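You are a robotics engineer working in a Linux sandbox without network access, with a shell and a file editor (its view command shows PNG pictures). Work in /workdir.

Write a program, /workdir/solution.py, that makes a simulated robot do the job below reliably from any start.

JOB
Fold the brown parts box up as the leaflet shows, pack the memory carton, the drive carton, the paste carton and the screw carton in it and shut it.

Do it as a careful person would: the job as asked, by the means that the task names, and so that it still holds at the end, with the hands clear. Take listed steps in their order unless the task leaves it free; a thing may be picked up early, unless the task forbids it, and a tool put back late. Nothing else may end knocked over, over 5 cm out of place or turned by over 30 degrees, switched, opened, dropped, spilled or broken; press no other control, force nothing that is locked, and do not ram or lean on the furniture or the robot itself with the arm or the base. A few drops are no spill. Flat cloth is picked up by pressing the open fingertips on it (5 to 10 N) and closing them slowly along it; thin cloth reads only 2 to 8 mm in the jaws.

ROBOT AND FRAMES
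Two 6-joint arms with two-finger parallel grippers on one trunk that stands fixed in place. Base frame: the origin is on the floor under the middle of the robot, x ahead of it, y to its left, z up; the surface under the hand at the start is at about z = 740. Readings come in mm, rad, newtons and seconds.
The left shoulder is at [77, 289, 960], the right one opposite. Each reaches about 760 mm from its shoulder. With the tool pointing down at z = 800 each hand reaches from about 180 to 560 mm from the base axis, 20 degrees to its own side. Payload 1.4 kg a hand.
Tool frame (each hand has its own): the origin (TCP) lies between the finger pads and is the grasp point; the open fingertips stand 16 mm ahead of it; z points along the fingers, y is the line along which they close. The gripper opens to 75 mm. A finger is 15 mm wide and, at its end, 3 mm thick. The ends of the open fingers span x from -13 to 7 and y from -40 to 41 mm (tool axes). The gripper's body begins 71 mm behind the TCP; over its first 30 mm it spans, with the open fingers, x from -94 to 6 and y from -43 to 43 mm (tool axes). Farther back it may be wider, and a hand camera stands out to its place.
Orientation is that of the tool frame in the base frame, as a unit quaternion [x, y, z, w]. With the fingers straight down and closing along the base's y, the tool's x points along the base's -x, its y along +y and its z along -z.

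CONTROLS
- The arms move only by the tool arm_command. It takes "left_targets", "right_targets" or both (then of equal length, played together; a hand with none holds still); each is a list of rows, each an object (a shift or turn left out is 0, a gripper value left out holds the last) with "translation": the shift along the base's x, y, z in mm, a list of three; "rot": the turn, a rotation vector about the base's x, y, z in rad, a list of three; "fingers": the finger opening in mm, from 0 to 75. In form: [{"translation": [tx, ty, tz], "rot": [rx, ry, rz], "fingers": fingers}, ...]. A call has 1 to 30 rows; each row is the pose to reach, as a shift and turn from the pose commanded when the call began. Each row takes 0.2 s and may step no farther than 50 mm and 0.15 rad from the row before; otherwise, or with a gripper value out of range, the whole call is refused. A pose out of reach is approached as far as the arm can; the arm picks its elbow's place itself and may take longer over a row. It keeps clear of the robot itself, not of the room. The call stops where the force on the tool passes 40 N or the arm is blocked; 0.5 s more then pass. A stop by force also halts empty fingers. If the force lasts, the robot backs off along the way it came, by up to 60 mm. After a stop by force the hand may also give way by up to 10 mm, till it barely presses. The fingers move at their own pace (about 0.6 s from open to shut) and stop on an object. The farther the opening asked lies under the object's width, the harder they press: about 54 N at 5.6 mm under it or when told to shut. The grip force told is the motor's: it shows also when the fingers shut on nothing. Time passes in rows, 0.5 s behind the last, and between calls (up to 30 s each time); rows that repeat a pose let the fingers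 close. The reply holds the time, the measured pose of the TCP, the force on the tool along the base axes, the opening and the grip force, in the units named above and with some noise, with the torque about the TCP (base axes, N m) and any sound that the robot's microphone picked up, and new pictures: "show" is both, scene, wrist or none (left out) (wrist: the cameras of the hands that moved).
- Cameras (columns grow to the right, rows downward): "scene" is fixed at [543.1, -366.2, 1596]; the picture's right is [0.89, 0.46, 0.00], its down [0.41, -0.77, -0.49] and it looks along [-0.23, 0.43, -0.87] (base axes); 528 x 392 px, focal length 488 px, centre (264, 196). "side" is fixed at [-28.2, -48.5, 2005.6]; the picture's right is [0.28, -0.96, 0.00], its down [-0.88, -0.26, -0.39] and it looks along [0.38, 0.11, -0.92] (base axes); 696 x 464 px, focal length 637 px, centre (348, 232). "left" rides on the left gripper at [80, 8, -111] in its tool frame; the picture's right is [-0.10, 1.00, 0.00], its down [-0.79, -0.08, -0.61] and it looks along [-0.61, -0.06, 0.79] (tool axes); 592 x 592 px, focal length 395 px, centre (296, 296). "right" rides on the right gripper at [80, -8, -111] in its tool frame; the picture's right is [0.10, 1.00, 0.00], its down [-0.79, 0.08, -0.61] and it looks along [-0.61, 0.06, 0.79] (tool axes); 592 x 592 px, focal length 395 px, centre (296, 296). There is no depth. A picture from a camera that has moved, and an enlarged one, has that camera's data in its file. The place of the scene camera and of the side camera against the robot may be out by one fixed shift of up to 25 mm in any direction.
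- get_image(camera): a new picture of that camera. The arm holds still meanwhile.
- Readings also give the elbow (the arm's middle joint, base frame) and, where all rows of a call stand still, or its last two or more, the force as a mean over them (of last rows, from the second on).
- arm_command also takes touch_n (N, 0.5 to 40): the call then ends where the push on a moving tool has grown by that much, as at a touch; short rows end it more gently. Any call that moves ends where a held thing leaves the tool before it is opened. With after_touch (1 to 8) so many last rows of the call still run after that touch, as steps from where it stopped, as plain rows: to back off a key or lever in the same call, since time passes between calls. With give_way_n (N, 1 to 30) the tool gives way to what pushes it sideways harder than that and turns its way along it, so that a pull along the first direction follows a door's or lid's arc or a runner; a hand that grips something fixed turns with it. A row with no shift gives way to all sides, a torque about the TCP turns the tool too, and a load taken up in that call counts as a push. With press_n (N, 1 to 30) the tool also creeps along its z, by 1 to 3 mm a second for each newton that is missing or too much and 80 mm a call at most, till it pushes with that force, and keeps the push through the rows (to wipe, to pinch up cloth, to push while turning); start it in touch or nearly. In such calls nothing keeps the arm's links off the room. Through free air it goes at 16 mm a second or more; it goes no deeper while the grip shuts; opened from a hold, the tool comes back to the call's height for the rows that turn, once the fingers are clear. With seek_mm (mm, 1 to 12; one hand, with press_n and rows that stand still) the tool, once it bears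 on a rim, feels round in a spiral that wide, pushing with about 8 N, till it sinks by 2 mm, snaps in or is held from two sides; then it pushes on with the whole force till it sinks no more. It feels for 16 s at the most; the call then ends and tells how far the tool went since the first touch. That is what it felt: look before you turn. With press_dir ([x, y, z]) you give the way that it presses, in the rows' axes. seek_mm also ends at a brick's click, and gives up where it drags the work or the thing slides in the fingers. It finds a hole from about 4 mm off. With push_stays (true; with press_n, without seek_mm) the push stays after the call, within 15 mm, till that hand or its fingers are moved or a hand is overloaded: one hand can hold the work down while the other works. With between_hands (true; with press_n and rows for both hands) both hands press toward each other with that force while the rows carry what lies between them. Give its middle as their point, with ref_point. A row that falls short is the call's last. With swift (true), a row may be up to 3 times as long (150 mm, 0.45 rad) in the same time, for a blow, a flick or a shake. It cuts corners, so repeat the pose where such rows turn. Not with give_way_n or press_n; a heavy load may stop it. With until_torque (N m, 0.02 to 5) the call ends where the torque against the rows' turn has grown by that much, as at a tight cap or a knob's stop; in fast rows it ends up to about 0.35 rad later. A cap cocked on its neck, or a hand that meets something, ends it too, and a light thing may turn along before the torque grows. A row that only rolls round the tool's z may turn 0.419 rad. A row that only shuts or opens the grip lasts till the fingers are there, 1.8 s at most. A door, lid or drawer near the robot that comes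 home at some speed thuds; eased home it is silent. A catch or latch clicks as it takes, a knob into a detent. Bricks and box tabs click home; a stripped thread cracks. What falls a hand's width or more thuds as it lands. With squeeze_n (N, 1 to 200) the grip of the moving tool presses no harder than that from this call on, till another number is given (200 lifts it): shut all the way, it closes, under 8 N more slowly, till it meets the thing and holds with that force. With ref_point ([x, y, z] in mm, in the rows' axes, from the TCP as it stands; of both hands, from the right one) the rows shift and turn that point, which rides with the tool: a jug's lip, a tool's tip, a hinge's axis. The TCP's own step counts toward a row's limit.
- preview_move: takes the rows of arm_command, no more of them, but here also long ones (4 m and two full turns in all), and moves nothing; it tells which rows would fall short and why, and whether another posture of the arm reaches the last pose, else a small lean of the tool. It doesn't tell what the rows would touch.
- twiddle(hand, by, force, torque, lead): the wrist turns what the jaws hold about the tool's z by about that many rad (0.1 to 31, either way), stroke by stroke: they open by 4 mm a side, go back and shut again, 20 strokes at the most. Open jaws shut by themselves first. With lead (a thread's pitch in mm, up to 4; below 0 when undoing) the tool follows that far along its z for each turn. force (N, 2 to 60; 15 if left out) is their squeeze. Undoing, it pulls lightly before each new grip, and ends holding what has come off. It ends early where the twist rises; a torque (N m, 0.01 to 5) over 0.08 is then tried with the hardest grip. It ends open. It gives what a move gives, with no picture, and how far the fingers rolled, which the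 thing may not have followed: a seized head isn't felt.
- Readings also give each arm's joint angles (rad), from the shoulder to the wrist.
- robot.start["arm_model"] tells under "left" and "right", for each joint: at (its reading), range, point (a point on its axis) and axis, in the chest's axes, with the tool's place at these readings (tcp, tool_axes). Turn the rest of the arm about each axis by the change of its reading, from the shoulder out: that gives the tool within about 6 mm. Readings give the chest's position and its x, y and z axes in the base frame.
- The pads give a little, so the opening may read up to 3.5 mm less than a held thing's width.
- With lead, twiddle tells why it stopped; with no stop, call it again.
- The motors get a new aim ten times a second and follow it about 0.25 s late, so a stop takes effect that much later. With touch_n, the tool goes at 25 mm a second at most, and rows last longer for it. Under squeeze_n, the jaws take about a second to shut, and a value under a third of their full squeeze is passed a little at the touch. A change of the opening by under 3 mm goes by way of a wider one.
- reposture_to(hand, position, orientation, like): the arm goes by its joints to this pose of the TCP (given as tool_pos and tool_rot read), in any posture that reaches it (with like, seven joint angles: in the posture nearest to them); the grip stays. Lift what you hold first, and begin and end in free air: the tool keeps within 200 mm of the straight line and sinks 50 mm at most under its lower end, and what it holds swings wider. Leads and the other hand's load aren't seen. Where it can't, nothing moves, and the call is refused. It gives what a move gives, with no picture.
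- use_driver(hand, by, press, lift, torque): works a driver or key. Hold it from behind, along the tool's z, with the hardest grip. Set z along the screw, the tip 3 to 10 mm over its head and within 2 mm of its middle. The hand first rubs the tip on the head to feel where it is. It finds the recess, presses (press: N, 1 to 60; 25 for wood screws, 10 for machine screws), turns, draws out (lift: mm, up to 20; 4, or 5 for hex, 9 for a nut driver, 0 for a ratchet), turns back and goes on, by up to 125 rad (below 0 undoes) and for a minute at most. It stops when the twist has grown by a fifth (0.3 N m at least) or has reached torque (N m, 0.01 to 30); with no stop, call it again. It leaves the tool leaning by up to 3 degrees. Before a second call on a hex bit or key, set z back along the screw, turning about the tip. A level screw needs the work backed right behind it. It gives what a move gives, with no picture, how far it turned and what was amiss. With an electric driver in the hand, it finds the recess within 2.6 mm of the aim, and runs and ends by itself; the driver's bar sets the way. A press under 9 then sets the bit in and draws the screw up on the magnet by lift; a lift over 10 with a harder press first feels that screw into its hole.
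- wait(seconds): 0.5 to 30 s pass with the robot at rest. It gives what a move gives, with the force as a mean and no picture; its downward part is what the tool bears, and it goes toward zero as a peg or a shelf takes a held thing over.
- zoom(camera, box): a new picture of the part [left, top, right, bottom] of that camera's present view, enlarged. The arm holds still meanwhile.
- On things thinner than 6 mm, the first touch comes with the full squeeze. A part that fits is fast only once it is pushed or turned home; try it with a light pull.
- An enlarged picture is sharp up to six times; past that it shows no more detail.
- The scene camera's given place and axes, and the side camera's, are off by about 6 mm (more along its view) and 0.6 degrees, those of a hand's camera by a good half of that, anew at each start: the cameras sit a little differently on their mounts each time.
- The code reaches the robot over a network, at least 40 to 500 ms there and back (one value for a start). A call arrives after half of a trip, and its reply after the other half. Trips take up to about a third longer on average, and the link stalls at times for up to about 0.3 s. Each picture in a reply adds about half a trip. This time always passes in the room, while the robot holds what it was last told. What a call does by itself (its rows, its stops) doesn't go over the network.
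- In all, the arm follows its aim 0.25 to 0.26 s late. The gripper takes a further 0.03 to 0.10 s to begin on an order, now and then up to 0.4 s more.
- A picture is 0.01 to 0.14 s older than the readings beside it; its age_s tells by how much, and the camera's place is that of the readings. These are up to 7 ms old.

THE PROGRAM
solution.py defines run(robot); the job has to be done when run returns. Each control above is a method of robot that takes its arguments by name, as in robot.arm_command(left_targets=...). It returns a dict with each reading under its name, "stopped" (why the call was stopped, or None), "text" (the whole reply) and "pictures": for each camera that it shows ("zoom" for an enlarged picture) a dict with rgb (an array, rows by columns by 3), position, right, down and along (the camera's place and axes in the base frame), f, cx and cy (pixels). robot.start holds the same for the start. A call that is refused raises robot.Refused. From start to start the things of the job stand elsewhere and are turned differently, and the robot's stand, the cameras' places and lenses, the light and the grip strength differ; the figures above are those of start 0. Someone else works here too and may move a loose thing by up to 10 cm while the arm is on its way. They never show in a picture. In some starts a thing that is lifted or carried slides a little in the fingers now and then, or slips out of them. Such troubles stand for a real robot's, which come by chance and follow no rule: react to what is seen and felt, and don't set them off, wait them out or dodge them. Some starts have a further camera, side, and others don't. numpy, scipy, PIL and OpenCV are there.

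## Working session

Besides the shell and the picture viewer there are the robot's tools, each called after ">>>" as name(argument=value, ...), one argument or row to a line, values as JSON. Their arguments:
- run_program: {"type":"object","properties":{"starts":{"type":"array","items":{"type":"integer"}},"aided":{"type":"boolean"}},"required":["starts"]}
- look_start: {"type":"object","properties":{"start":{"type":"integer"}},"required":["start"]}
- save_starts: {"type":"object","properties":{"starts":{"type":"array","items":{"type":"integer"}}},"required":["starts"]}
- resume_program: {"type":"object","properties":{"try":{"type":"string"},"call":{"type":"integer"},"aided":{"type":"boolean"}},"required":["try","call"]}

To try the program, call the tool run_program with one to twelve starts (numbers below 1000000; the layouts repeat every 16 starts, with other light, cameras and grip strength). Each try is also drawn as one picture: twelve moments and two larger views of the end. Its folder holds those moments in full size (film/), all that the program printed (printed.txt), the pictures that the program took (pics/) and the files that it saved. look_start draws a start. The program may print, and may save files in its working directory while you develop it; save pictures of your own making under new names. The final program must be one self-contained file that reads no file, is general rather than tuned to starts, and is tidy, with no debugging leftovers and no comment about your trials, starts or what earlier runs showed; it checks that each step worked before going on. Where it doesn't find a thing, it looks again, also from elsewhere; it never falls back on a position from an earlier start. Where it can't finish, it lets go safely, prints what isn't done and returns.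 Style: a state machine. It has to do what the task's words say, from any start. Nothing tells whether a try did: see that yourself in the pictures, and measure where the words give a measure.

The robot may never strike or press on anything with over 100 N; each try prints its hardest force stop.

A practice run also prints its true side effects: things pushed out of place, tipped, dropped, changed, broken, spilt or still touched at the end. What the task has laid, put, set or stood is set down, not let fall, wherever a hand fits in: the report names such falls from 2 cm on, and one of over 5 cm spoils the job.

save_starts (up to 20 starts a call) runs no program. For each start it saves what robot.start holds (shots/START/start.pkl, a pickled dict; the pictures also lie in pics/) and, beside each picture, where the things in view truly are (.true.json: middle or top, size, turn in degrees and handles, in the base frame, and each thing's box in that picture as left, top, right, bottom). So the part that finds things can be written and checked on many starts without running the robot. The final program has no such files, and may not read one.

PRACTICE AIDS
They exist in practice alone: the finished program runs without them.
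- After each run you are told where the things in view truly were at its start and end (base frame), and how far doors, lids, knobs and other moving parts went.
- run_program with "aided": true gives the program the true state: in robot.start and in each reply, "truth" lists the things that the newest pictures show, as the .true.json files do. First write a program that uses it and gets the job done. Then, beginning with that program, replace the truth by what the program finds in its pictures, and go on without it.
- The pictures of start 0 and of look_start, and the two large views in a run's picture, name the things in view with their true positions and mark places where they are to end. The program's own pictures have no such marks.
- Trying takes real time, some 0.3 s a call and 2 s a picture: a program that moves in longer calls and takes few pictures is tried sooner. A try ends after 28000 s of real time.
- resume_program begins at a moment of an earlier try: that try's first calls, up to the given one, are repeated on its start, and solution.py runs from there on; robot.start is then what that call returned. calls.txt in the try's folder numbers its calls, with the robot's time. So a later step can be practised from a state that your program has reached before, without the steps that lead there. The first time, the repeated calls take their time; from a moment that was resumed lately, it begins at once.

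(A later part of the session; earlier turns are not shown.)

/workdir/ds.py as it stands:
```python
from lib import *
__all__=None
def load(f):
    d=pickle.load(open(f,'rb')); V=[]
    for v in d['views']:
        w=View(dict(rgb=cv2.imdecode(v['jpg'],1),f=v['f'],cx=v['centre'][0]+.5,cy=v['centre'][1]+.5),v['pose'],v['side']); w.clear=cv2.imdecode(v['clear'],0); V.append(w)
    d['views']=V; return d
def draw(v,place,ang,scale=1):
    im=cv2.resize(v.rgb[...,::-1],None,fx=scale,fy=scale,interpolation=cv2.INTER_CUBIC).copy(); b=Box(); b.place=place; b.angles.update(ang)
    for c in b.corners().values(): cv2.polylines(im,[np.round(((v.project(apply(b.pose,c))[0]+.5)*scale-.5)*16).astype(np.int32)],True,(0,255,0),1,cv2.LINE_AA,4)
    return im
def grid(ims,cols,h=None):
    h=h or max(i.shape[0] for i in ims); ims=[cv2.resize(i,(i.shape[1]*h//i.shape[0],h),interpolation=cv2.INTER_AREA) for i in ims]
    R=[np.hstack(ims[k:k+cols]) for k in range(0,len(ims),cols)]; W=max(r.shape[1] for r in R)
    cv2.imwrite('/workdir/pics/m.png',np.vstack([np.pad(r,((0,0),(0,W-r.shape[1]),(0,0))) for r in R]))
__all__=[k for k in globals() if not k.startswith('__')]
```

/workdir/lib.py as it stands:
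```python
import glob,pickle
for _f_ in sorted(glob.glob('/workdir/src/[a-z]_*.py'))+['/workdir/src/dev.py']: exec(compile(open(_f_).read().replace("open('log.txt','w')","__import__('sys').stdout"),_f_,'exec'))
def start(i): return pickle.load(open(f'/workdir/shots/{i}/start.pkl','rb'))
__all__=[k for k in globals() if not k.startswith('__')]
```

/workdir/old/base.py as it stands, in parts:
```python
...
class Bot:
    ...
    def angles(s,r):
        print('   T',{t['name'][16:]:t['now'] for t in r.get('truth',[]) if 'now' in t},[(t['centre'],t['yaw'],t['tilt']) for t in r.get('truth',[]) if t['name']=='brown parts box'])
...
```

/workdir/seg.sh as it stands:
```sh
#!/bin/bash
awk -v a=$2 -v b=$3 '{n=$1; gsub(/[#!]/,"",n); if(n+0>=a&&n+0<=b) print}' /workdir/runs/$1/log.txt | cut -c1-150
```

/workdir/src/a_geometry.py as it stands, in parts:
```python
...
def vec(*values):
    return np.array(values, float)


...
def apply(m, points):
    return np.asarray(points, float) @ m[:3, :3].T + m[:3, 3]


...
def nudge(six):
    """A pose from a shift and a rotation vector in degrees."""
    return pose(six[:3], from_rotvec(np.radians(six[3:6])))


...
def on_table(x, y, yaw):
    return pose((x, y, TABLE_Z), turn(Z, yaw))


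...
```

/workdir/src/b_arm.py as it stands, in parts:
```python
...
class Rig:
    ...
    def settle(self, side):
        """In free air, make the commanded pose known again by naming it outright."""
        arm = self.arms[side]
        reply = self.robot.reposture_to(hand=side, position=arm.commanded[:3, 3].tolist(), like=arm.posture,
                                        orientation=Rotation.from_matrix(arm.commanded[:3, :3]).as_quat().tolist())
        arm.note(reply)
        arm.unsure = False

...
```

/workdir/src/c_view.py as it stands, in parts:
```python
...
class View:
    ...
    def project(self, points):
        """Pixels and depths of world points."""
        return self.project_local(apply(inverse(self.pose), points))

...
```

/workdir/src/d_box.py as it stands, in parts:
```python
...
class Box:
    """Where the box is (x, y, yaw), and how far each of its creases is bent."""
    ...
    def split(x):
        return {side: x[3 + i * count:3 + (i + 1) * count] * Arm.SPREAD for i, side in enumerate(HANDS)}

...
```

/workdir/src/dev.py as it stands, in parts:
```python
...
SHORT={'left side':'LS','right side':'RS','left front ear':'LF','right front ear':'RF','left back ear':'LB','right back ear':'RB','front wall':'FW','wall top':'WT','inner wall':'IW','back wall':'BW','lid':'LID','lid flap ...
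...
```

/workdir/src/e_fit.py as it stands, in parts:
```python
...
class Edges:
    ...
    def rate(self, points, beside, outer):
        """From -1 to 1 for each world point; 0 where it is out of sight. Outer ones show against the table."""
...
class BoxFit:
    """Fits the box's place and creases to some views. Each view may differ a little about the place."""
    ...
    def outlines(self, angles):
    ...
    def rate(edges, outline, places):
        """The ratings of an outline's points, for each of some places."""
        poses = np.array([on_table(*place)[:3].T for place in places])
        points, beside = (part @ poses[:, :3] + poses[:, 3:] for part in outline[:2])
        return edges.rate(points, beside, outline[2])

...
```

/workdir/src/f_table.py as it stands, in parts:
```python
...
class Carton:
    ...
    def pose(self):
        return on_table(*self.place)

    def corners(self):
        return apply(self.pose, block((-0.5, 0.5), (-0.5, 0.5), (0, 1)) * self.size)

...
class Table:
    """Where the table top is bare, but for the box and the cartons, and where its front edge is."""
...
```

```bash
cd /workdir && grep -h '!#' runs/072_start{33,39,41}/log.txt; ./seg.sh 072_start46 56 66; ./seg.sh 072_start37 70 84; ./seg.sh 072_start38 44 68; sed -n 22,26p runs/072_start33/calls.txt | cut -c1-400
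```

```text
   !#24 right hand out of reach, approached as far as the arm can: row 3 (row 3: the arm would meet the other arm; short by 8.0 mm and 0.035 rad)
   !#26 right hand out of reach, approached as far as the arm can: row 3 (row 3: the arm would meet the other arm; short by 9.0 mm and 0.0 rad)
   !#24 right hand out of reach, approached as far as the arm can: row 5 (row 5: the arm would meet the other arm; short by 10.0 mm and 0.035 rad)
   !#25 left hand out of reach, approached as far as the arm can: row 2 (row 2: the arm would meet the other arm; short by 7.0 mm and 0.0 rad)
   !#24 right hand out of reach, approached as far as the arm can: row 5 (row 5: the arm would meet the other arm; short by 17.0 mm and 0.087 rad)
#56 75s lay the blank straight -> [390.6 143.   17.9] RB=-3 q0.47 t1 
 #57 78s l tip(0.4,174.6,76.0) lag(0,-0,1) F(-0,-0,3) g0.0/44 dz0.0
 #58 T (395,150,741,17,0)
 #59 80s l tip(1.0,175.5,15.8) lag(1,1,2) F(-0,-0,3) g0.0/44 dz0.0
 #60 81s l tip(-1.9,175.3,0.3) lag(-2,-0,2) F(-10,-1,33) g0.0/43 dz-0.0
 #61 84s r tip(-0.9,-152.4,76.1) lag(-1,-1,1) F(-5,-5,-0) g0.0/44 dz0.0
 #62 85s r tip(-0.5,-151.0,16.1) lag(-1,1,2) F(0,-1,2) g0.0/44 dz0.0
 #63 86s r tip(-0.5,-151.3,2.4) lag(-1,0,4) F(1,-0,8) g0.0/44 dz0.0
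 #64 88s l tip(-51.3,158.1,1.8) lag(-52,-20,-2) F(-0,1,14) g0.2/2 dz-0.0
 #64 88s r tip(21.2,-149.7,5.0) lag(44,14,12) F(-4,-3,2) g0.0/44 dz-0.0
   !#64 stopped in row 8 (left hand): the force on the tool passed its limit at 41 N (the readings are from after the stop); the commanded pose is now
 #65 90s l tip(-51.1,159.3,13.3) lag(0,1,-3) F(0,0,-3) g0.0/0 dz-0.0
 #66 91s r tip(17.3,-152.1,16.1) lag(-2,-2,-4) F(-1,-1,-3) g0.0/44 dz-0.0
#70 106s lay the blank straight -> [443.1 157.7   4.1] IW=2 q0.43 t1 
 #71 110s l tip(-0.8,174.8,74.8) lag(-1,-0,-0) F(-5,-0,0) g0.0/37 dz-0.0
 #72 T (441,160,741,4,0)
 #73 111s l tip(0.7,174.9,14.3) lag(1,-0,0) F(0,1,3) g0.0/37 dz-0.0
 #74 113s l tip(-0.3,174.5,2.5) lag(-0,-0,5) F(-4,0,15) g0.0/37 dz-0.0
 #75 116s r tip(-0.4,-152.5,75.6) lag(-0,-1,1) F(-4,-4,1) g0.0/40 dz-0.0
 #76 117s r tip(-0.9,-151.7,16.6) lag(-1,0,3) F(-0,-1,3) g0.0/41 dz-0.0
 #77 118s r tip(-0.7,-152.7,1.9) lag(-1,-1,4) F(-4,-3,7) g0.0/40 dz-0.0
 #78 120s l tip(-2.4,174.9,2.8) lag(0,7,3) F(-5,2,8) g0.0/37 dz0.0
 #78 120s r tip(-0.7,-152.8,1.6) lag(23,15,11) F(6,3,3) g0.0/40 dz-0.0
 #79 121s l tip(-0.7,173.4,2.4) lag(-1,8,3) F(-8,3,14) g0.0/37 dz0.0
 #79 121s r tip(-2.9,-154.7,1.7) lag(23,14,11) F(5,4,5) g0.0/40 dz-0.0
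 #80 122s r tip(-2.6,-155.7,15.2) lag(0,-1,-2) F(-0,-1,-4) g0.0/40 dz-0.0
 #81 124s l tip(-0.3,174.2,15.8) lag(0,1,-2) F(3,-0,-3) g0.0/37 dz0.0
 #82 127s r tip(-114.5,-261.7,244.0) lag(3,-2,2) F(3,2,2) g0.0/40 dz-0.0
 #83 129s l tip(-125.4,103.8,235.9) lag(-1,1,-1) F(0,1,-2) g0.0/37 dz-0.0
#44 69s find the things -> [504.3 210.3  -0.8] LID=-3 q0.47 t1 
 #45 75s r tip(61.8,-257.4,119.4) lag(1,-2,-0) F(3,1,2) g0.0/34 dz-0.0
 #46 T (504,215,741,-1,0)
 #47 76s r tip(83.9,-241.7,79.6) lag(0,-0,-1) F(-9,-6,0) g0.0/35 dz-0.0
 #48 78s r tip(83.2,-241.6,37.0) lag(-0,-0,1) F(6,3,0) g0.0/35 dz0.0
 #49 80s r tip(82.1,-241.8,18.5) lag(-1,-0,1) F(-9,-4,2) g0.0/34 dz0.0
 #50 84s r tip(13.9,-353.5,16.7) lag(8,6,6) F(4,3,3) g0.0/34 dz0.0
 #51 86s r tip(12.5,-353.2,69.0) lag(-1,0,-3) F(0,1,-4) g0.0/34 dz0.0
 #52 88s r tip(-56.9,-357.1,221.3) lag(-0,1,-2) F(-0,-1,-1) g0.0/35 dz0.0
 #53 T (504,215,741,-1,0)
 #54 92s r tip(-181.4,-323.2,241.8) lag(0,-0,-1) F(0,-0,-2) g0.0/35 dz0.0
#57 92s clear room for folding -> [503.5 211.2  -0.8] LID=-3 q0.48 t1 
 #58 97s l tip(-1.6,29.4,76.8) lag(-2,-0,2) F(-5,1,0) g0.0/39 dz-0.0
 #59 T (504,215,741,-1,0)
 #60 99s l tip(-0.1,29.6,16.1) lag(-0,-0,2) F(-0,-0,3) g0.0/39 dz-0.0
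 #61 100s l tip(-0.5,30.0,2.5) lag(-0,0,4) F(-6,1,11) g0.0/38 dz-0.0
 #62 103s l tip(-0.3,29.6,2.9) lag(21,1,8) F(4,1,6) g0.0/38 dz0.0
 #63 104s l tip(-1.3,28.9,2.5) lag(21,1,7) F(4,2,7) g0.0/39 dz0.0
 #64 106s l tip(-1.7,30.2,15.6) lag(-0,1,-2) F(-1,-1,-4) g0.0/39 dz0.0
 #65 109s l tip(-125.7,102.7,235.3) lag(0,1,-2) F(0,-1,-1) g0.0/39 dz0.0
#68 109s lay the blank straight -> [445.1 160.5  -3.8] RF=-3 LID=-3 q0.45 t1 
22 39.4 s arm_command
23 39.6 s get_image
24 41.3 s arm_command
25 42.6 s arm_command
26 43.9 s arm_command
```

```bash
cd /workdir && cat > vw.py <<'E'
"""vw.py run call [zoomPanel]: draw found (green) and true (red) model"""
from ds import *
import sys
ims=[]
for a in sys.argv[1].split(','):
    r,n=a.split('/'); d=load(glob.glob(f'runs/{r[:3]}_start{r[4:]}*/d_{int(n):04d}_*.pkl')[0])
    for v in d['views']:
        im=v.rgb[...,::-1].copy()
        if 'found' in d:
            S=3 if len(sys.argv)>2 else 1
            im=draw(v,*d['found'],S) if len(sys.argv)<4 else cv2.resize(im,None,fx=S,fy=S,interpolation=cv2.INTER_CUBIC)
            if S>1:
                b=Box(); b.place,b.angles=d['found']; c=(v.project(apply(b.pose,b.corners()[sys.argv[2]]))[0].mean(0)*S).astype(int).clip(260,vec(*im.shape[1::-1]).astype(int)-260)
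                im=im[c[1]-260:c[1]+260,c[0]-260:c[0]+260]
        ims.append(im)
grid(ims,3,520)
E
python3 vw.py 072_38/134,072_38/195 "inner wall"
```

```text
(no output)
```

View /workdir/pics/m.png

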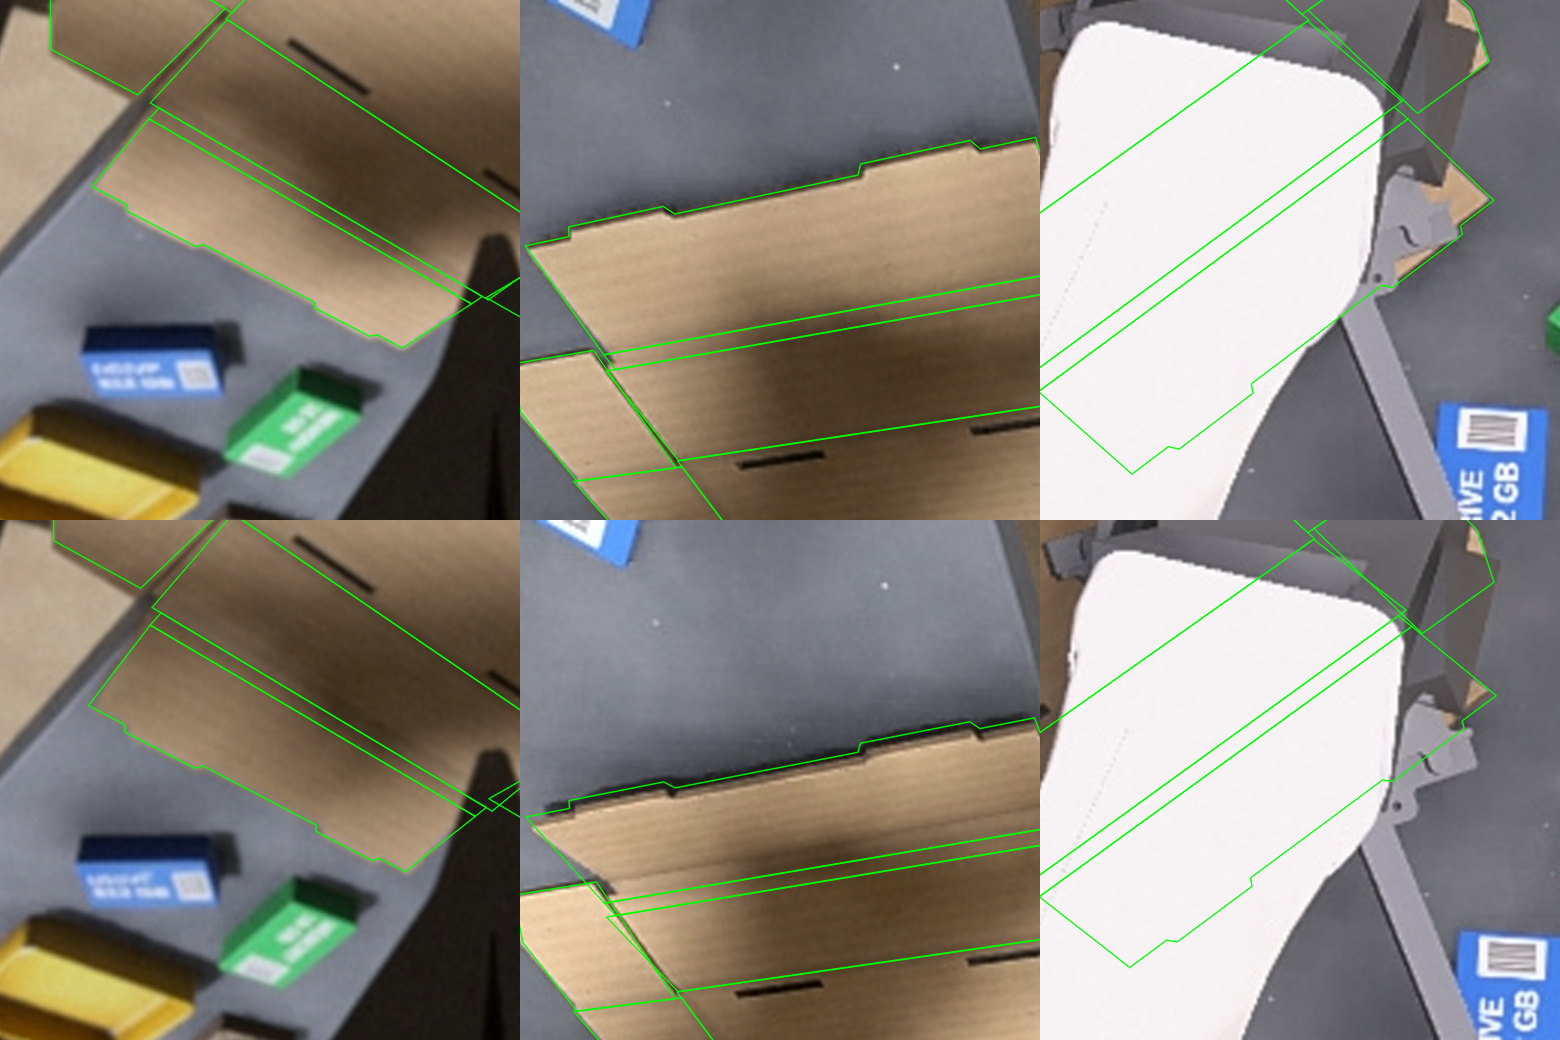

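```bash
cd /workdir && cat > /tmp/t3.py <<'E'
import sys; sys.path.insert(0,'/workdir')
from ds import *
from scipy.optimize import minimize
for r in ('35','37','38'):
  print(r)
  for f in sorted(glob.glob(f'runs/072_start{r}/d_*_box.pkl'))[2:19]:
    d=load(f); b=Box(); b.place=d['place']; b.angles.update({k:v if k in d['fresh'] else d['found'][1][k] for k,v in d['angles'].items()}); t=Table(); t.edge=d['edge']; F=BoxFit(b,t,d['views']); O=F.outlines(b.angles); s=''
    for i,v in enumerate(d['views']):
        P=v.pose.copy()
        def c(x,E): v.pose=P@nudge(np.r_[0,0,0,x]); return -F.rate(E,O[i],[b.place]).sum()
        x=np.zeros(3)
        for E in (F.coarse[i],F.fine[i]): m=minimize(c,x,(E,),'Nelder-Mead',options=dict(initial_simplex=x+np.r_[[np.zeros(3)],np.eye(3)*(.3 if i<2 else .05)],xatol=.01,fatol=.1)); x=m.x
        s+=' | %5.2f %5.2f %5.2f %3.0f'%(*x,-m.fun)
    print(f[-12:-8],d['goal'][:5],s)
E
OMP_NUM_THREADS=1 python3 /tmp/t3.py
```

```text
35
0091 measu  | -0.08 -0.04 -0.06  87 | -0.04  0.01  0.13 107 |  0.01 -0.01  0.21 111
0105 loose  | -0.05 -0.11 -0.31  86 |  0.00 -0.01  0.23 108 | -0.01 -0.07  0.28 109
0121 loose  | -0.06 -0.13 -0.26  84 | -0.03 -0.03  0.13 107 | -0.01 -0.05  0.13 117
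0135 loose  | -0.10 -0.19 -0.25  86 | -0.03 -0.05  0.14 107 | -0.00 -0.05  0.07 117
0152 loose  |  0.02  0.03 -0.26  86 | -0.05 -0.05  0.18 109 |  0.01 -0.05  0.01 118
0168 loose  | -0.15  0.05 -0.32  83 |  0.03 -0.05  0.17  98 | -0.02 -0.03 -0.13 115
0183 loose  |  0.01  0.22 -0.31  84 | -0.05  0.03  0.12 101 |  0.03 -0.03 -0.26 125
0201 raise  | -0.06  0.13 -0.19  96 | -0.17  0.09  0.23 119 |  0.02 -0.01  0.12 108
0219 raise  | -0.28  0.00 -0.70  94 | -0.26  0.22 -0.21 103 |  0.07 -0.06  0.32 107
0235 fold   | -0.22  0.13 -0.62 102 | -0.17  0.26 -0.29 104 |  0.11 -0.05  0.36 110
0251 fold   | -0.39  0.05 -0.69 104 | -0.21  0.20 -0.34 102 |  0.10 -0.03  0.38  84
0267 fold   | -0.32  0.06 -0.63 102 | -0.15  0.07 -0.33 100 |  0.10 -0.04  0.31  94
0283 fold   | -0.39  0.29 -0.75 107 | -0.07  0.02 -0.32 103 |  0.10 -0.03  0.27  97
0305 raise  | -0.62  0.38 -1.34  83 | -0.08 -0.24 -0.20  73 |  0.00 -0.04  0.09  95
0333 roll   | -0.24 -0.02 -0.63 125 | -0.04  0.06 -0.13 121 | -0.02 -0.05 -0.39 124
0361 roll   | -0.11 -0.07 -0.55 122 | -0.01  0.11 -0.10 115 |  0.01 -0.07 -0.15 124
0385 roll   | -0.13 -0.06 -0.66 122 | -0.12  0.13 -0.03 123 | -0.02 -0.08 -0.25 127
37
0070 lay t  |  0.06 -0.28  0.08  78 |  0.11  0.08 -0.26  96 | -0.00 -0.06 -0.31  96
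0086 lay t  |  0.10 -0.22  0.15  84 |  0.11  0.02  0.14  97 | -0.01 -0.06  0.08  91
0123 measu  | -0.00 -0.04  0.14  81 |  0.10 -0.15  0.16 101 | -0.00 -0.01  0.13  99
0137 loose  | -0.27 -0.18 -0.48  71 | -0.22  0.07 -0.33  84 |  0.01 -0.01  0.13  85
0154 loose  | -0.37 -0.16 -0.51  60 | -0.06  0.02 -0.38  74 |  0.01 -0.01  0.11  81
0169 loose  | -0.46 -0.18 -0.78  51 |  0.07 -0.01  0.09  76 |  0.00 -0.03  0.05  83
0185 loose  | -0.16 -0.25 -0.42  54 |  0.01  0.05 -0.05  72 |  0.02 -0.00  0.02  76
0199 loose  | -0.43 -0.25 -0.55  58 |  0.07 -0.01 -0.03  70 | -0.00 -0.05 -0.03  76
0217 raise  | -0.26 -0.09 -0.93  88 | -0.03  0.35 -0.28 103 | -0.00 -0.06 -0.36  94
0235 raise  | -0.37 -0.06 -0.91  90 | -0.13  0.40 -0.67 107 | -0.00 -0.06 -0.41  87
0251 fold   | -0.25  0.01 -0.78 103 | -0.07  0.19 -0.77 110 | -0.01 -0.06 -0.49  92
0267 fold   | -0.27  0.11 -0.91 111 | -0.12  0.34 -0.87 101 | -0.00 -0.02 -0.36  85
0283 fold   | -0.32  0.01 -0.80 112 | -0.08  0.38 -0.81 104 | -0.01 -0.03 -0.44  93
0299 fold   | -0.31  0.19 -0.94 105 | -0.00  0.23 -0.72 108 |  0.00 -0.03 -0.46 100
0321 raise  | -0.21  0.08 -0.73 102 | -0.00  0.04 -0.94 102 | -0.00 -0.03 -0.38  87
0354 roll   | -0.19  0.01 -0.28 136 |  0.11 -0.12  0.27 116 | -0.00 -0.02  0.09 105
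0381 roll   | -0.30 -0.17 -0.37 136 |  0.10 -0.12  0.31 118 | -0.01 -0.02  0.09 103
38
0068 lay t  |  0.01 -0.38 -0.05  68 |  0.24 -0.11 -0.01  98 | -0.05 -0.03  0.05  75
0084 lay t  | -0.00 -0.11 -0.01  68 |  0.15  0.01  0.00 107 | -0.06 -0.02  0.18  79
0120 measu  |  0.06 -0.01  0.13  70 |  0.05  0.01 -0.09 111 | -0.00 -0.03  0.06  80
0134 loose  | -0.22 -0.10 -0.32  62 | -0.07  0.00 -0.31  81 |  0.01 -0.03 -0.06  78
0149 loose  | -0.41 -0.10 -0.65  53 | -0.00  0.01 -0.11  77 |  0.00 -0.05  0.05  78
0163 loose  |  0.11  0.32 -0.22  38 | -0.05  0.03 -0.12  77 |  0.01 -0.05 -0.03  78
0178 loose  | -0.53 -0.06 -0.89  42 | -0.01  0.00 -0.17  77 |  0.01 -0.05  0.02  75
0195 loose  | -0.64 -0.88 -0.28  37 | -0.02 -0.06  0.25  79 | -0.03 -0.07  0.32  76
0209 loose  |  0.10  0.03  0.05  41 | -0.05 -0.04  0.17  79 | -0.02 -0.07  0.26  76
0224 loose  |  0.11  0.03  0.04  39 | -0.01  0.02 -0.07  73 | -0.02 -0.08  0.33  74
0238 loose  | -0.29 -0.28 -0.38  47 | -0.02 -0.06  0.21  75 | -0.04 -0.07  0.39  74
0256 raise  | -0.27 -0.01 -0.28  75 | -0.05 -0.01  0.49 105 |  0.02 -0.03  0.04  99
0274 raise  | -0.17  0.01 -0.51  77 | -0.23  0.32 -0.15 107 |  0.01 -0.05 -0.00 109
0290 fold   | -0.21  0.15 -0.45  90 | -0.19  0.23 -0.43 107 |  0.03 -0.04  0.04 110
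0306 fold   | -0.12  0.22 -0.43  93 | -0.19  0.18 -0.59 101 |  0.01 -0.04  0.11 103
0322 fold   | -0.09  0.23 -0.34  92 | -0.20  0.26 -0.65 110 |  0.03 -0.03  0.05 103
0338 fold   | -0.15  0.08 -0.29 101 | -0.13  0.22 -0.77 118 |  0.01 -0.02  0.13 103
```

```bash
cd /workdir && cat > vr.py <<'E'
"""vr.py run_start/call,... [true]: point ratings of the model"""
from ds import *
import sys
ims=[]
for a in sys.argv[1].split(','):
    r,n=a.split('/'); d=load(glob.glob(f'runs/{r[:3]}_start{r[4:]}*/d_{int(n):04d}_*.pkl')[0])
    b=Box(); b.place,b.angles=d['found']; t=Table(); t.edge=d['edge']
    if len(sys.argv)>2: b.place=d['place']; b.angles.update({k:v for k,v in d['angles'].items() if k in d['fresh']})
    print(b.place,{SHORT[k]:round(v,1) for k,v in b.angles.items()})
    F=BoxFit(b,t,d['views']); F.settle()
    for v,E,o,p in zip(d['views'],F.fine,F.outlines(b.angles),F.places):
        im=cv2.resize(v.rgb[...,::-1],None,fx=2,fy=2); R=F.rate(E,o,[p])[0]
        for px,x,out in zip(v.project(apply(on_table(*p),o[0]))[0],R,o[2]): cv2.circle(im,tuple(int(q) for q in (px+.5)*2),3 if out else 2,(255,0,0) if x==0 else (0,255,0) if x>.3 else (0,255,255) if x>0 else (0,0,255),-1)
        ims.append(im)
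grid(ims[:2],2,900)
E
python3 vr.py 072_38/195 true
```

```text
[435.3 157.3  -2.1] {'FW': 9.0, 'WT': 0.9, 'IW': 24.4, 'BW': 0.1, 'LID': 0.0, 'FL': -1.0, 'LS': 0.1, 'LF': -0.0, 'LB': 0.1, 'LW': 0.1, 'RS': -1.0, 'RF': -4.0, 'RB': -2.0, 'RW': -1.0}
```

View /workdir/pics/m.png

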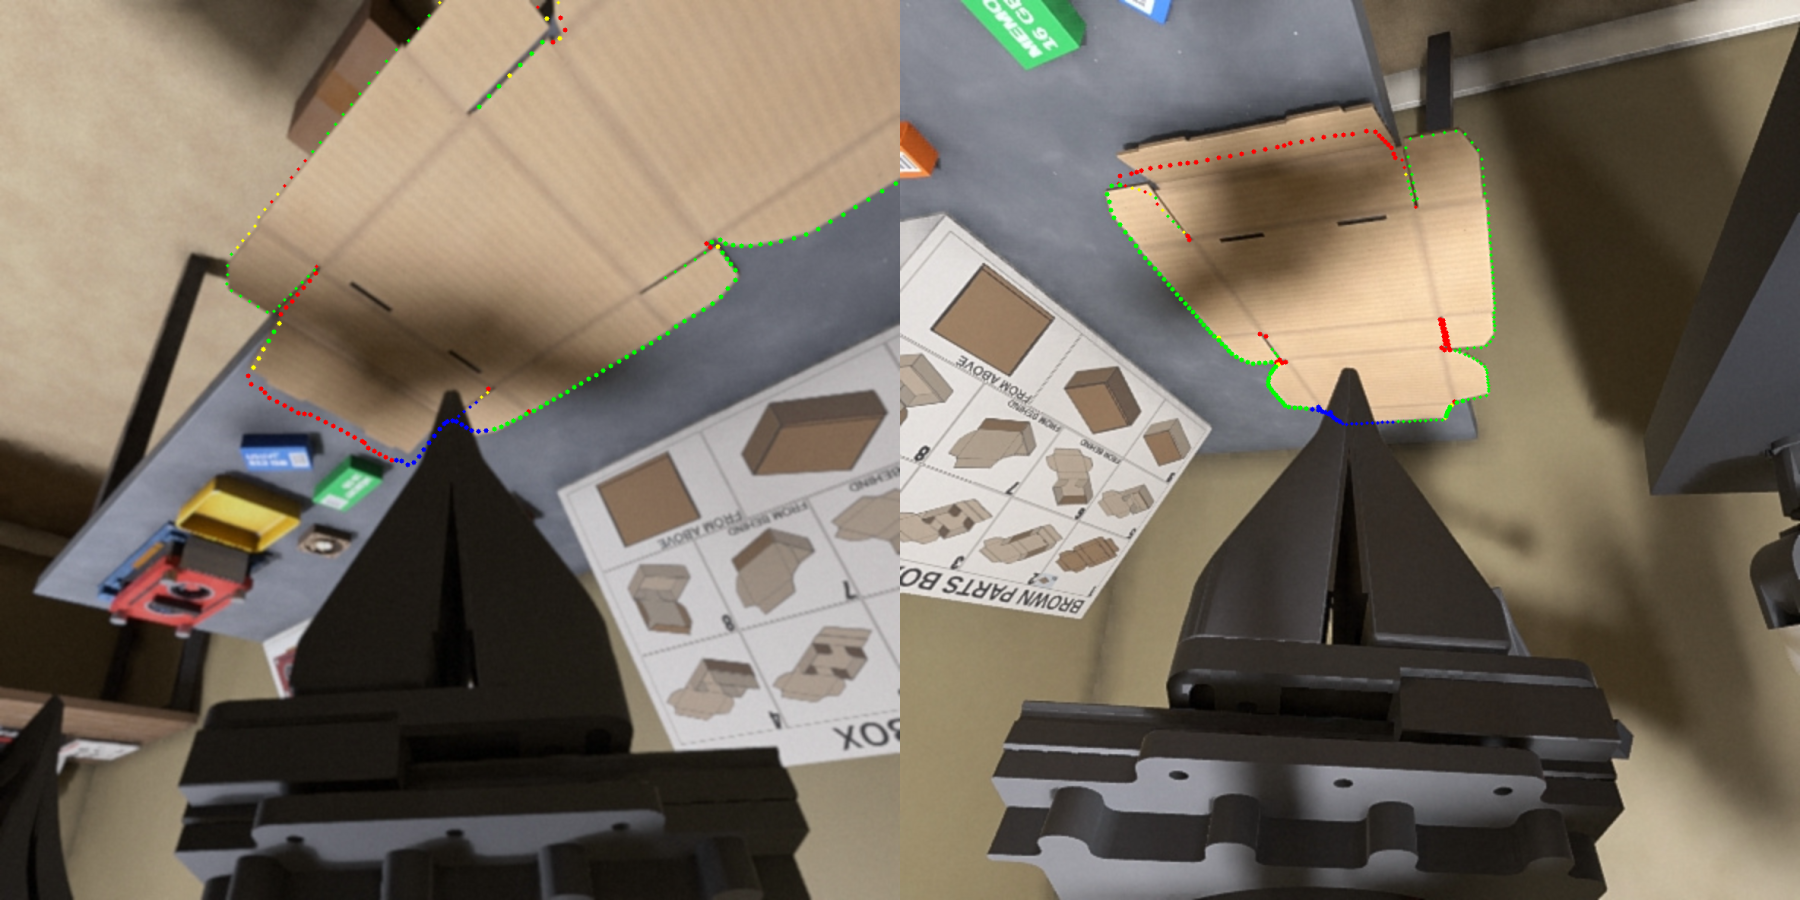

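```bash
cd /workdir && ./seg.sh 072_start35 305 330; echo; ./seg.sh 072_start35 338 355; echo; grep -n "roll in" runs/071_start2/log.txt | cut -c1-150;  grep -B40 "^#.*roll in" runs/071_start2/log.txt | cut -c1-130 | sed 's/L[BWI]D*=[0-9-]* //g; s/R[BW]=[0-9-]* //g' | head -34
```

```text
#305 587s raise the front wall -> [428.5 157.3  -0.1] LS=88 RS=88 LF=88 RF=90 LB=92 RB=92 FW=23 IW=-6 BW=3 LID=-4 q0.48 t3 IW~21
 #306 594s l tip(-0.2,53.7,74.3) lag(-0,2,-1) F(-2,-1,1) g0.0/39 dz-0.0
 #307 T LS=87 RS=88 LF=88 RF=92 LB=91 RB=91 FW=13 (432,155,741,0,0)
 #308 596s l tip(1.4,53.3,9.4) lag(1,1,0) F(-1,0,2) g0.0/38 dz0.0
 #309 598s l tip(-1.6,55.3,0.4) lag(9,-16,13) F(-2,-1,22) g0.0/38 dz-0.0
 #310 601s r tip(1.5,-207.9,7.4) lag(-1,1,0) F(-0,-1,2) g49.9/0 dz0.0
 #311 607s r tip(-1.7,-70.2,26.9) lag(8,12,6) F(0,2,3) g50.2/1 dz-0.8
 #312 610s r tip(-1.8,-61.5,19.2) lag(-0,-3,9) F(-5,-7,1) g27.5/2 dz0.1
   !#312 stopped in row 9 (right hand): the held thing left the tool; the commanded pose is now the measured one
 #313 611s l tip(-0.2,50.9,4.1) lag(10,-20,17) F(-3,0,4) g0.0/39 dz0.0
 #313 611s r tip(-3.2,-62.0,18.1) lag(-2,-3,8) F(-5,-8,1) g25.7/8 dz-0.2
   !#313 stopped in row 1 (right hand): the held thing left the tool; the commanded pose is now the measured one
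 #314 612s l tip(-1.6,54.2,0.3) lag(9,-17,13) F(-0,-0,23) g0.0/39 dz-0.0
 #314 612s r tip(-1.7,-63.1,15.5) lag(0,-4,5) F(-5,-6,9) g24.9/4 dz-0.1
 #315 614s r tip(-0.8,-65.7,14.4) lag(-2,-7,1) F(2,2,5) g20.5/8 dz-0.1
 #316 615s r tip(-1.2,-67.1,13.8) lag(-2,-7,1) F(1,1,5) g16.9/11 dz-0.1
 #317 617s r tip(-0.8,-68.3,13.8) lag(-2,-6,1) F(2,4,5) g14.5/12 dz-0.1
 #318 618s r tip(-1.3,-69.7,13.0) lag(-2,-6,-0) F(-2,-3,4) g11.2/12 dz-0.0
 #319 620s r tip(-1.5,-70.3,12.5) lag(-2,-7,-1) F(0,-1,3) g9.2/13 dz-0.1
 #320 621s r tip(-1.7,-70.4,12.4) lag(-2,-7,-1) F(3,5,6) g8.1/50 dz-0.1
 #321 624s r tip(1.1,-64.7,21.6) lag(1,3,-2) F(4,6,-2) g26.0/2 dz0.5
 #322 626s r tip(0.4,-68.9,22.7) lag(0,-1,-1) F(6,6,0) g12.8/9 dz0.0
 #323 630s r tip(-6.3,-72.0,8.1) lag(22,16,19) F(1,2,19) g8.6/21 dz-0.1
 #324 631s r tip(2.0,-65.0,17.0) lag(2,3,1) F(1,2,2) g25.7/1 dz0.3
 #325 635s r tip(-108.7,-266.0,241.2) lag(1,1,-1) F(3,3,2) g0.0/38 dz0.0
 #327 638s l tip(-1.6,54.3,13.8) lag(-2,2,-4) F(0,-0,-3) g0.0/38 dz-0.0
 #328 640s l tip(-116.6,97.8,232.7) lag(1,2,-5) F(1,0,-1) g0.0/38 dz-0.0

 #338 654s r tip(-10.6,-124.8,63.4) lag(0,-0,1) F(-0,0,2) g49.7/0 dz-2.5
 #339 658s r tip(-3.2,-72.1,40.6) lag(6,10,19) F(-6,-4,24) g49.5/0 dz-0.9
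 #340 660s r tip(-2.7,-62.0,12.2) lag(-1,-3,2) F(0,2,2) g24.2/2 dz-0.0
 #341 662s r tip(-2.1,-63.3,11.0) lag(-3,-4,-2) F(-6,-9,0) g19.8/2 dz0.0
 #342 663s r tip(-2.6,-65.8,10.9) lag(-3,-5,-2) F(-5,-7,1) g19.6/1 dz-0.1
   !#342 stopped in row 2 (right hand): the held thing left the tool; the commanded pose is now the measured one
 #343 664s l tip(-2.6,54.1,0.4) lag(8,-17,13) F(-1,-1,23) g0.0/39 dz-0.0
 #343 664s r tip(-2.5,-66.4,10.7) lag(-3,-6,-2) F(-7,-10,-1) g16.1/3 dz-0.2
 #344 666s r tip(-1.7,-69.0,11.1) lag(-2,-7,-2) F(1,1,0) g12.8/4 dz-0.2
   !#344 stopped in row 3 (right hand): the held thing left the tool; the commanded pose is now the measured one
 #345 667s l tip(-2.6,53.3,0.9) lag(8,-18,14) F(1,0,19) g0.0/39 dz-0.0
 #345 667s r tip(-2.4,-67.6,10.8) lag(-3,-6,-2) F(-6,-8,0) g12.8/3 dz-0.1
 #346 668s r tip(-1.8,-68.7,11.3) lag(-3,-5,-2) F(3,4,-0) g10.8/5 dz-0.0
 #347 669s r tip(-1.9,-69.7,11.2) lag(-3,-6,-2) F(1,2,0) g8.8/16 dz-0.1
 #348 675s r tip(-1.9,-69.7,11.2) lag(-3,-6,-2) F(0,1,0) g8.8/16 dz-0.1
 #349 677s r tip(0.5,-63.5,22.5) lag(0,4,-1) F(0,0,-3) g26.0/1 dz0.4
 #350 679s r tip(-0.1,-69.2,23.1) lag(-0,-1,-1) F(1,1,-0) g10.8/14 dz-0.0
 #351 683s r tip(-6.3,-71.3,5.6) lag(22,17,16) F(-1,-2,12) g9.0/8 dz-0.1
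 #352 685s r tip(0.5,-64.4,14.7) lag(0,3,-1) F(1,3,-3) g26.4/1 dz0.4
 #353 688s r tip(-112.1,-263.1,241.3) lag(1,1,-1) F(3,2,0) g0.0/38 dz0.0
 #355 691s l tip(-1.0,50.5,17.4) lag(-1,-1,-1) F(0,0,-4) g0.0/39 dz0.0

341:#479 703s roll in the inner wall -> [380.5 154.    4.2] LS=89 RS=89 LF=90 RF=90 LB=91 RB=89 FW=90 WT=80 IW=99
 #436 646s r tip(-75.3,-261.5,241.3) lag(3,0,-1) F(2,1,1) g0.0/40 dz-0.0
 #437 648s l tip(0.5,50.8,17.5) lag(1,-1,-0) F(0,-0,-3) g0.0/38 dz-0.0
 #438 650s l tip(-60.0,100.5,237.1) lag(2,-1,-0) F(-1,0,-3) g0.0/38 dz-0.0
#442 650s raise the front wall -> [379.5 156.    3.7] LS=87 RS=87 LF=88 RF=93 FW=29 IW=9
 #443 653s l tip(-1.8,52.1,85.4) lag(-2,-0,2) F(-0,-1,2) g0.0/38 dz-0.0
 #444 654s l tip(0.1,53.2,11.0) lag(0,1,2) F(-0,-1,4) g0.0/39 dz-0.0
 #445 656s l tip(-2.5,56.0,1.1) lag(12,-16,11) F(-2,-1,20) g0.0/38 dz-0.0
 #446 659s r tip(2.5,-204.0,28.7) lag(-0,-0,-0) F(-1,-1,2) g49.4/0 dz0.3
 #447 665s r tip(1.7,-65.4,29.1) lag(10,17,7) F(2,4,4) g49.8/2 dz0.2
 #448 T LS=90 RS=90 LF=90 RF=92 FW=90 WT=98 IW=33 (377,152,741,4,0)
 #449 667s r tip(-0.1,-59.9,20.1) lag(1,-1,10) F(-5,-7,2) g24.7/4 dz-0.1
   !#449 stopped in row 10 (right hand): the held thing left the tool; the commanded pose is now the measured one
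 #450 668s l tip(-2.2,55.5,1.3) lag(12,-17,11) F(0,0,21) g0.0/38 dz-0.0
 #450 668s r tip(-0.1,-60.3,14.8) lag(1,-1,4) F(-1,-2,4) g25.1/3 dz0.2
 #451 T LS=90 RS=90 LF=90 RF=90 FW=89 WT=97 IW=58 (377,151,741,4,0)
 #452 670s r tip(0.3,-61.4,14.1) lag(-0,-3,1) F(2,1,3) g21.3/15 dz0.3
 #453 T LS=89 RS=89 LF=90 RF=90 FW=90 WT=87 IW=75 (377,151,741,4,0)
 #454 672s r tip(0.1,-62.7,14.3) lag(-1,-3,1) F(2,1,4) g17.9/11 dz0.3
 #455 T LS=89 RS=89 LF=90 RF=90 FW=90 WT=78 IW=88 (377,151,741,4,0)
 #456 673s r tip(0.2,-63.4,14.4) lag(-1,-2,2) F(1,1,5) g16.0/20 dz0.3
 #457 T LS=89 RS=88 LF=90 RF=90 FW=90 WT=74 IW=95 (377,151,741,4,0)
 #458 674s r tip(0.7,-67.3,15.1) lag(-0,-4,2) F(2,2,0) g12.9/1 dz0.0
   !#458 stopped in row 3 (right hand): the held thing left the tool; the commanded pose is now the measured one
 #459 676s l tip(-3.6,53.9,1.0) lag(11,-18,11) F(0,1,20) g0.0/38 dz0.0
 #459 676s r tip(0.5,-67.9,13.5) lag(-0,-5,1) F(-2,-6,3) g10.3/2 dz-0.0
 #460 T LS=89 RS=89 LF=90 RF=90 FW=90 WT=77 IW=102 (378,150,741,4,0)
 #461 677s r tip(0.3,-68.2,13.2) lag(-0,-5,0) F(-3,-7,5) g8.7/24 dz-0.0
 #462 T LS=89 RS=89 LF=90 RF=90 FW=90 WT=79 IW=102 (378,150,741,4,0)
 #463 683s r tip(0.4,-68.2,13.3) lag(-0,-5,0) F(-3,-5,4) g8.7/24 dz-0.0
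 #464 T LS=89 RS=89 LF=90 RF=90 FW=90 WT=79 IW=102 (378,150,741,4,0)
 #465 685s r tip(-0.1,-67.8,21.2) lag(-0,0,-3) F(4,5,-3) g25.8/0 dz0.1
 #466 T LS=89 RS=89 LF=90 RF=90 FW=90 WT=79 IW=100 (378,150,741,4,0)
 #467 688s r tip(-0.3,-69.3,21.8) lag(-0,-1,-2) F(-2,-5,-0) g9.1/11 dz-0.0
 #468 692s r tip(-4.8,-71.8,6.6) lag(23,18,14) F(2,1,13) g9.1/11 dz-0.1
```

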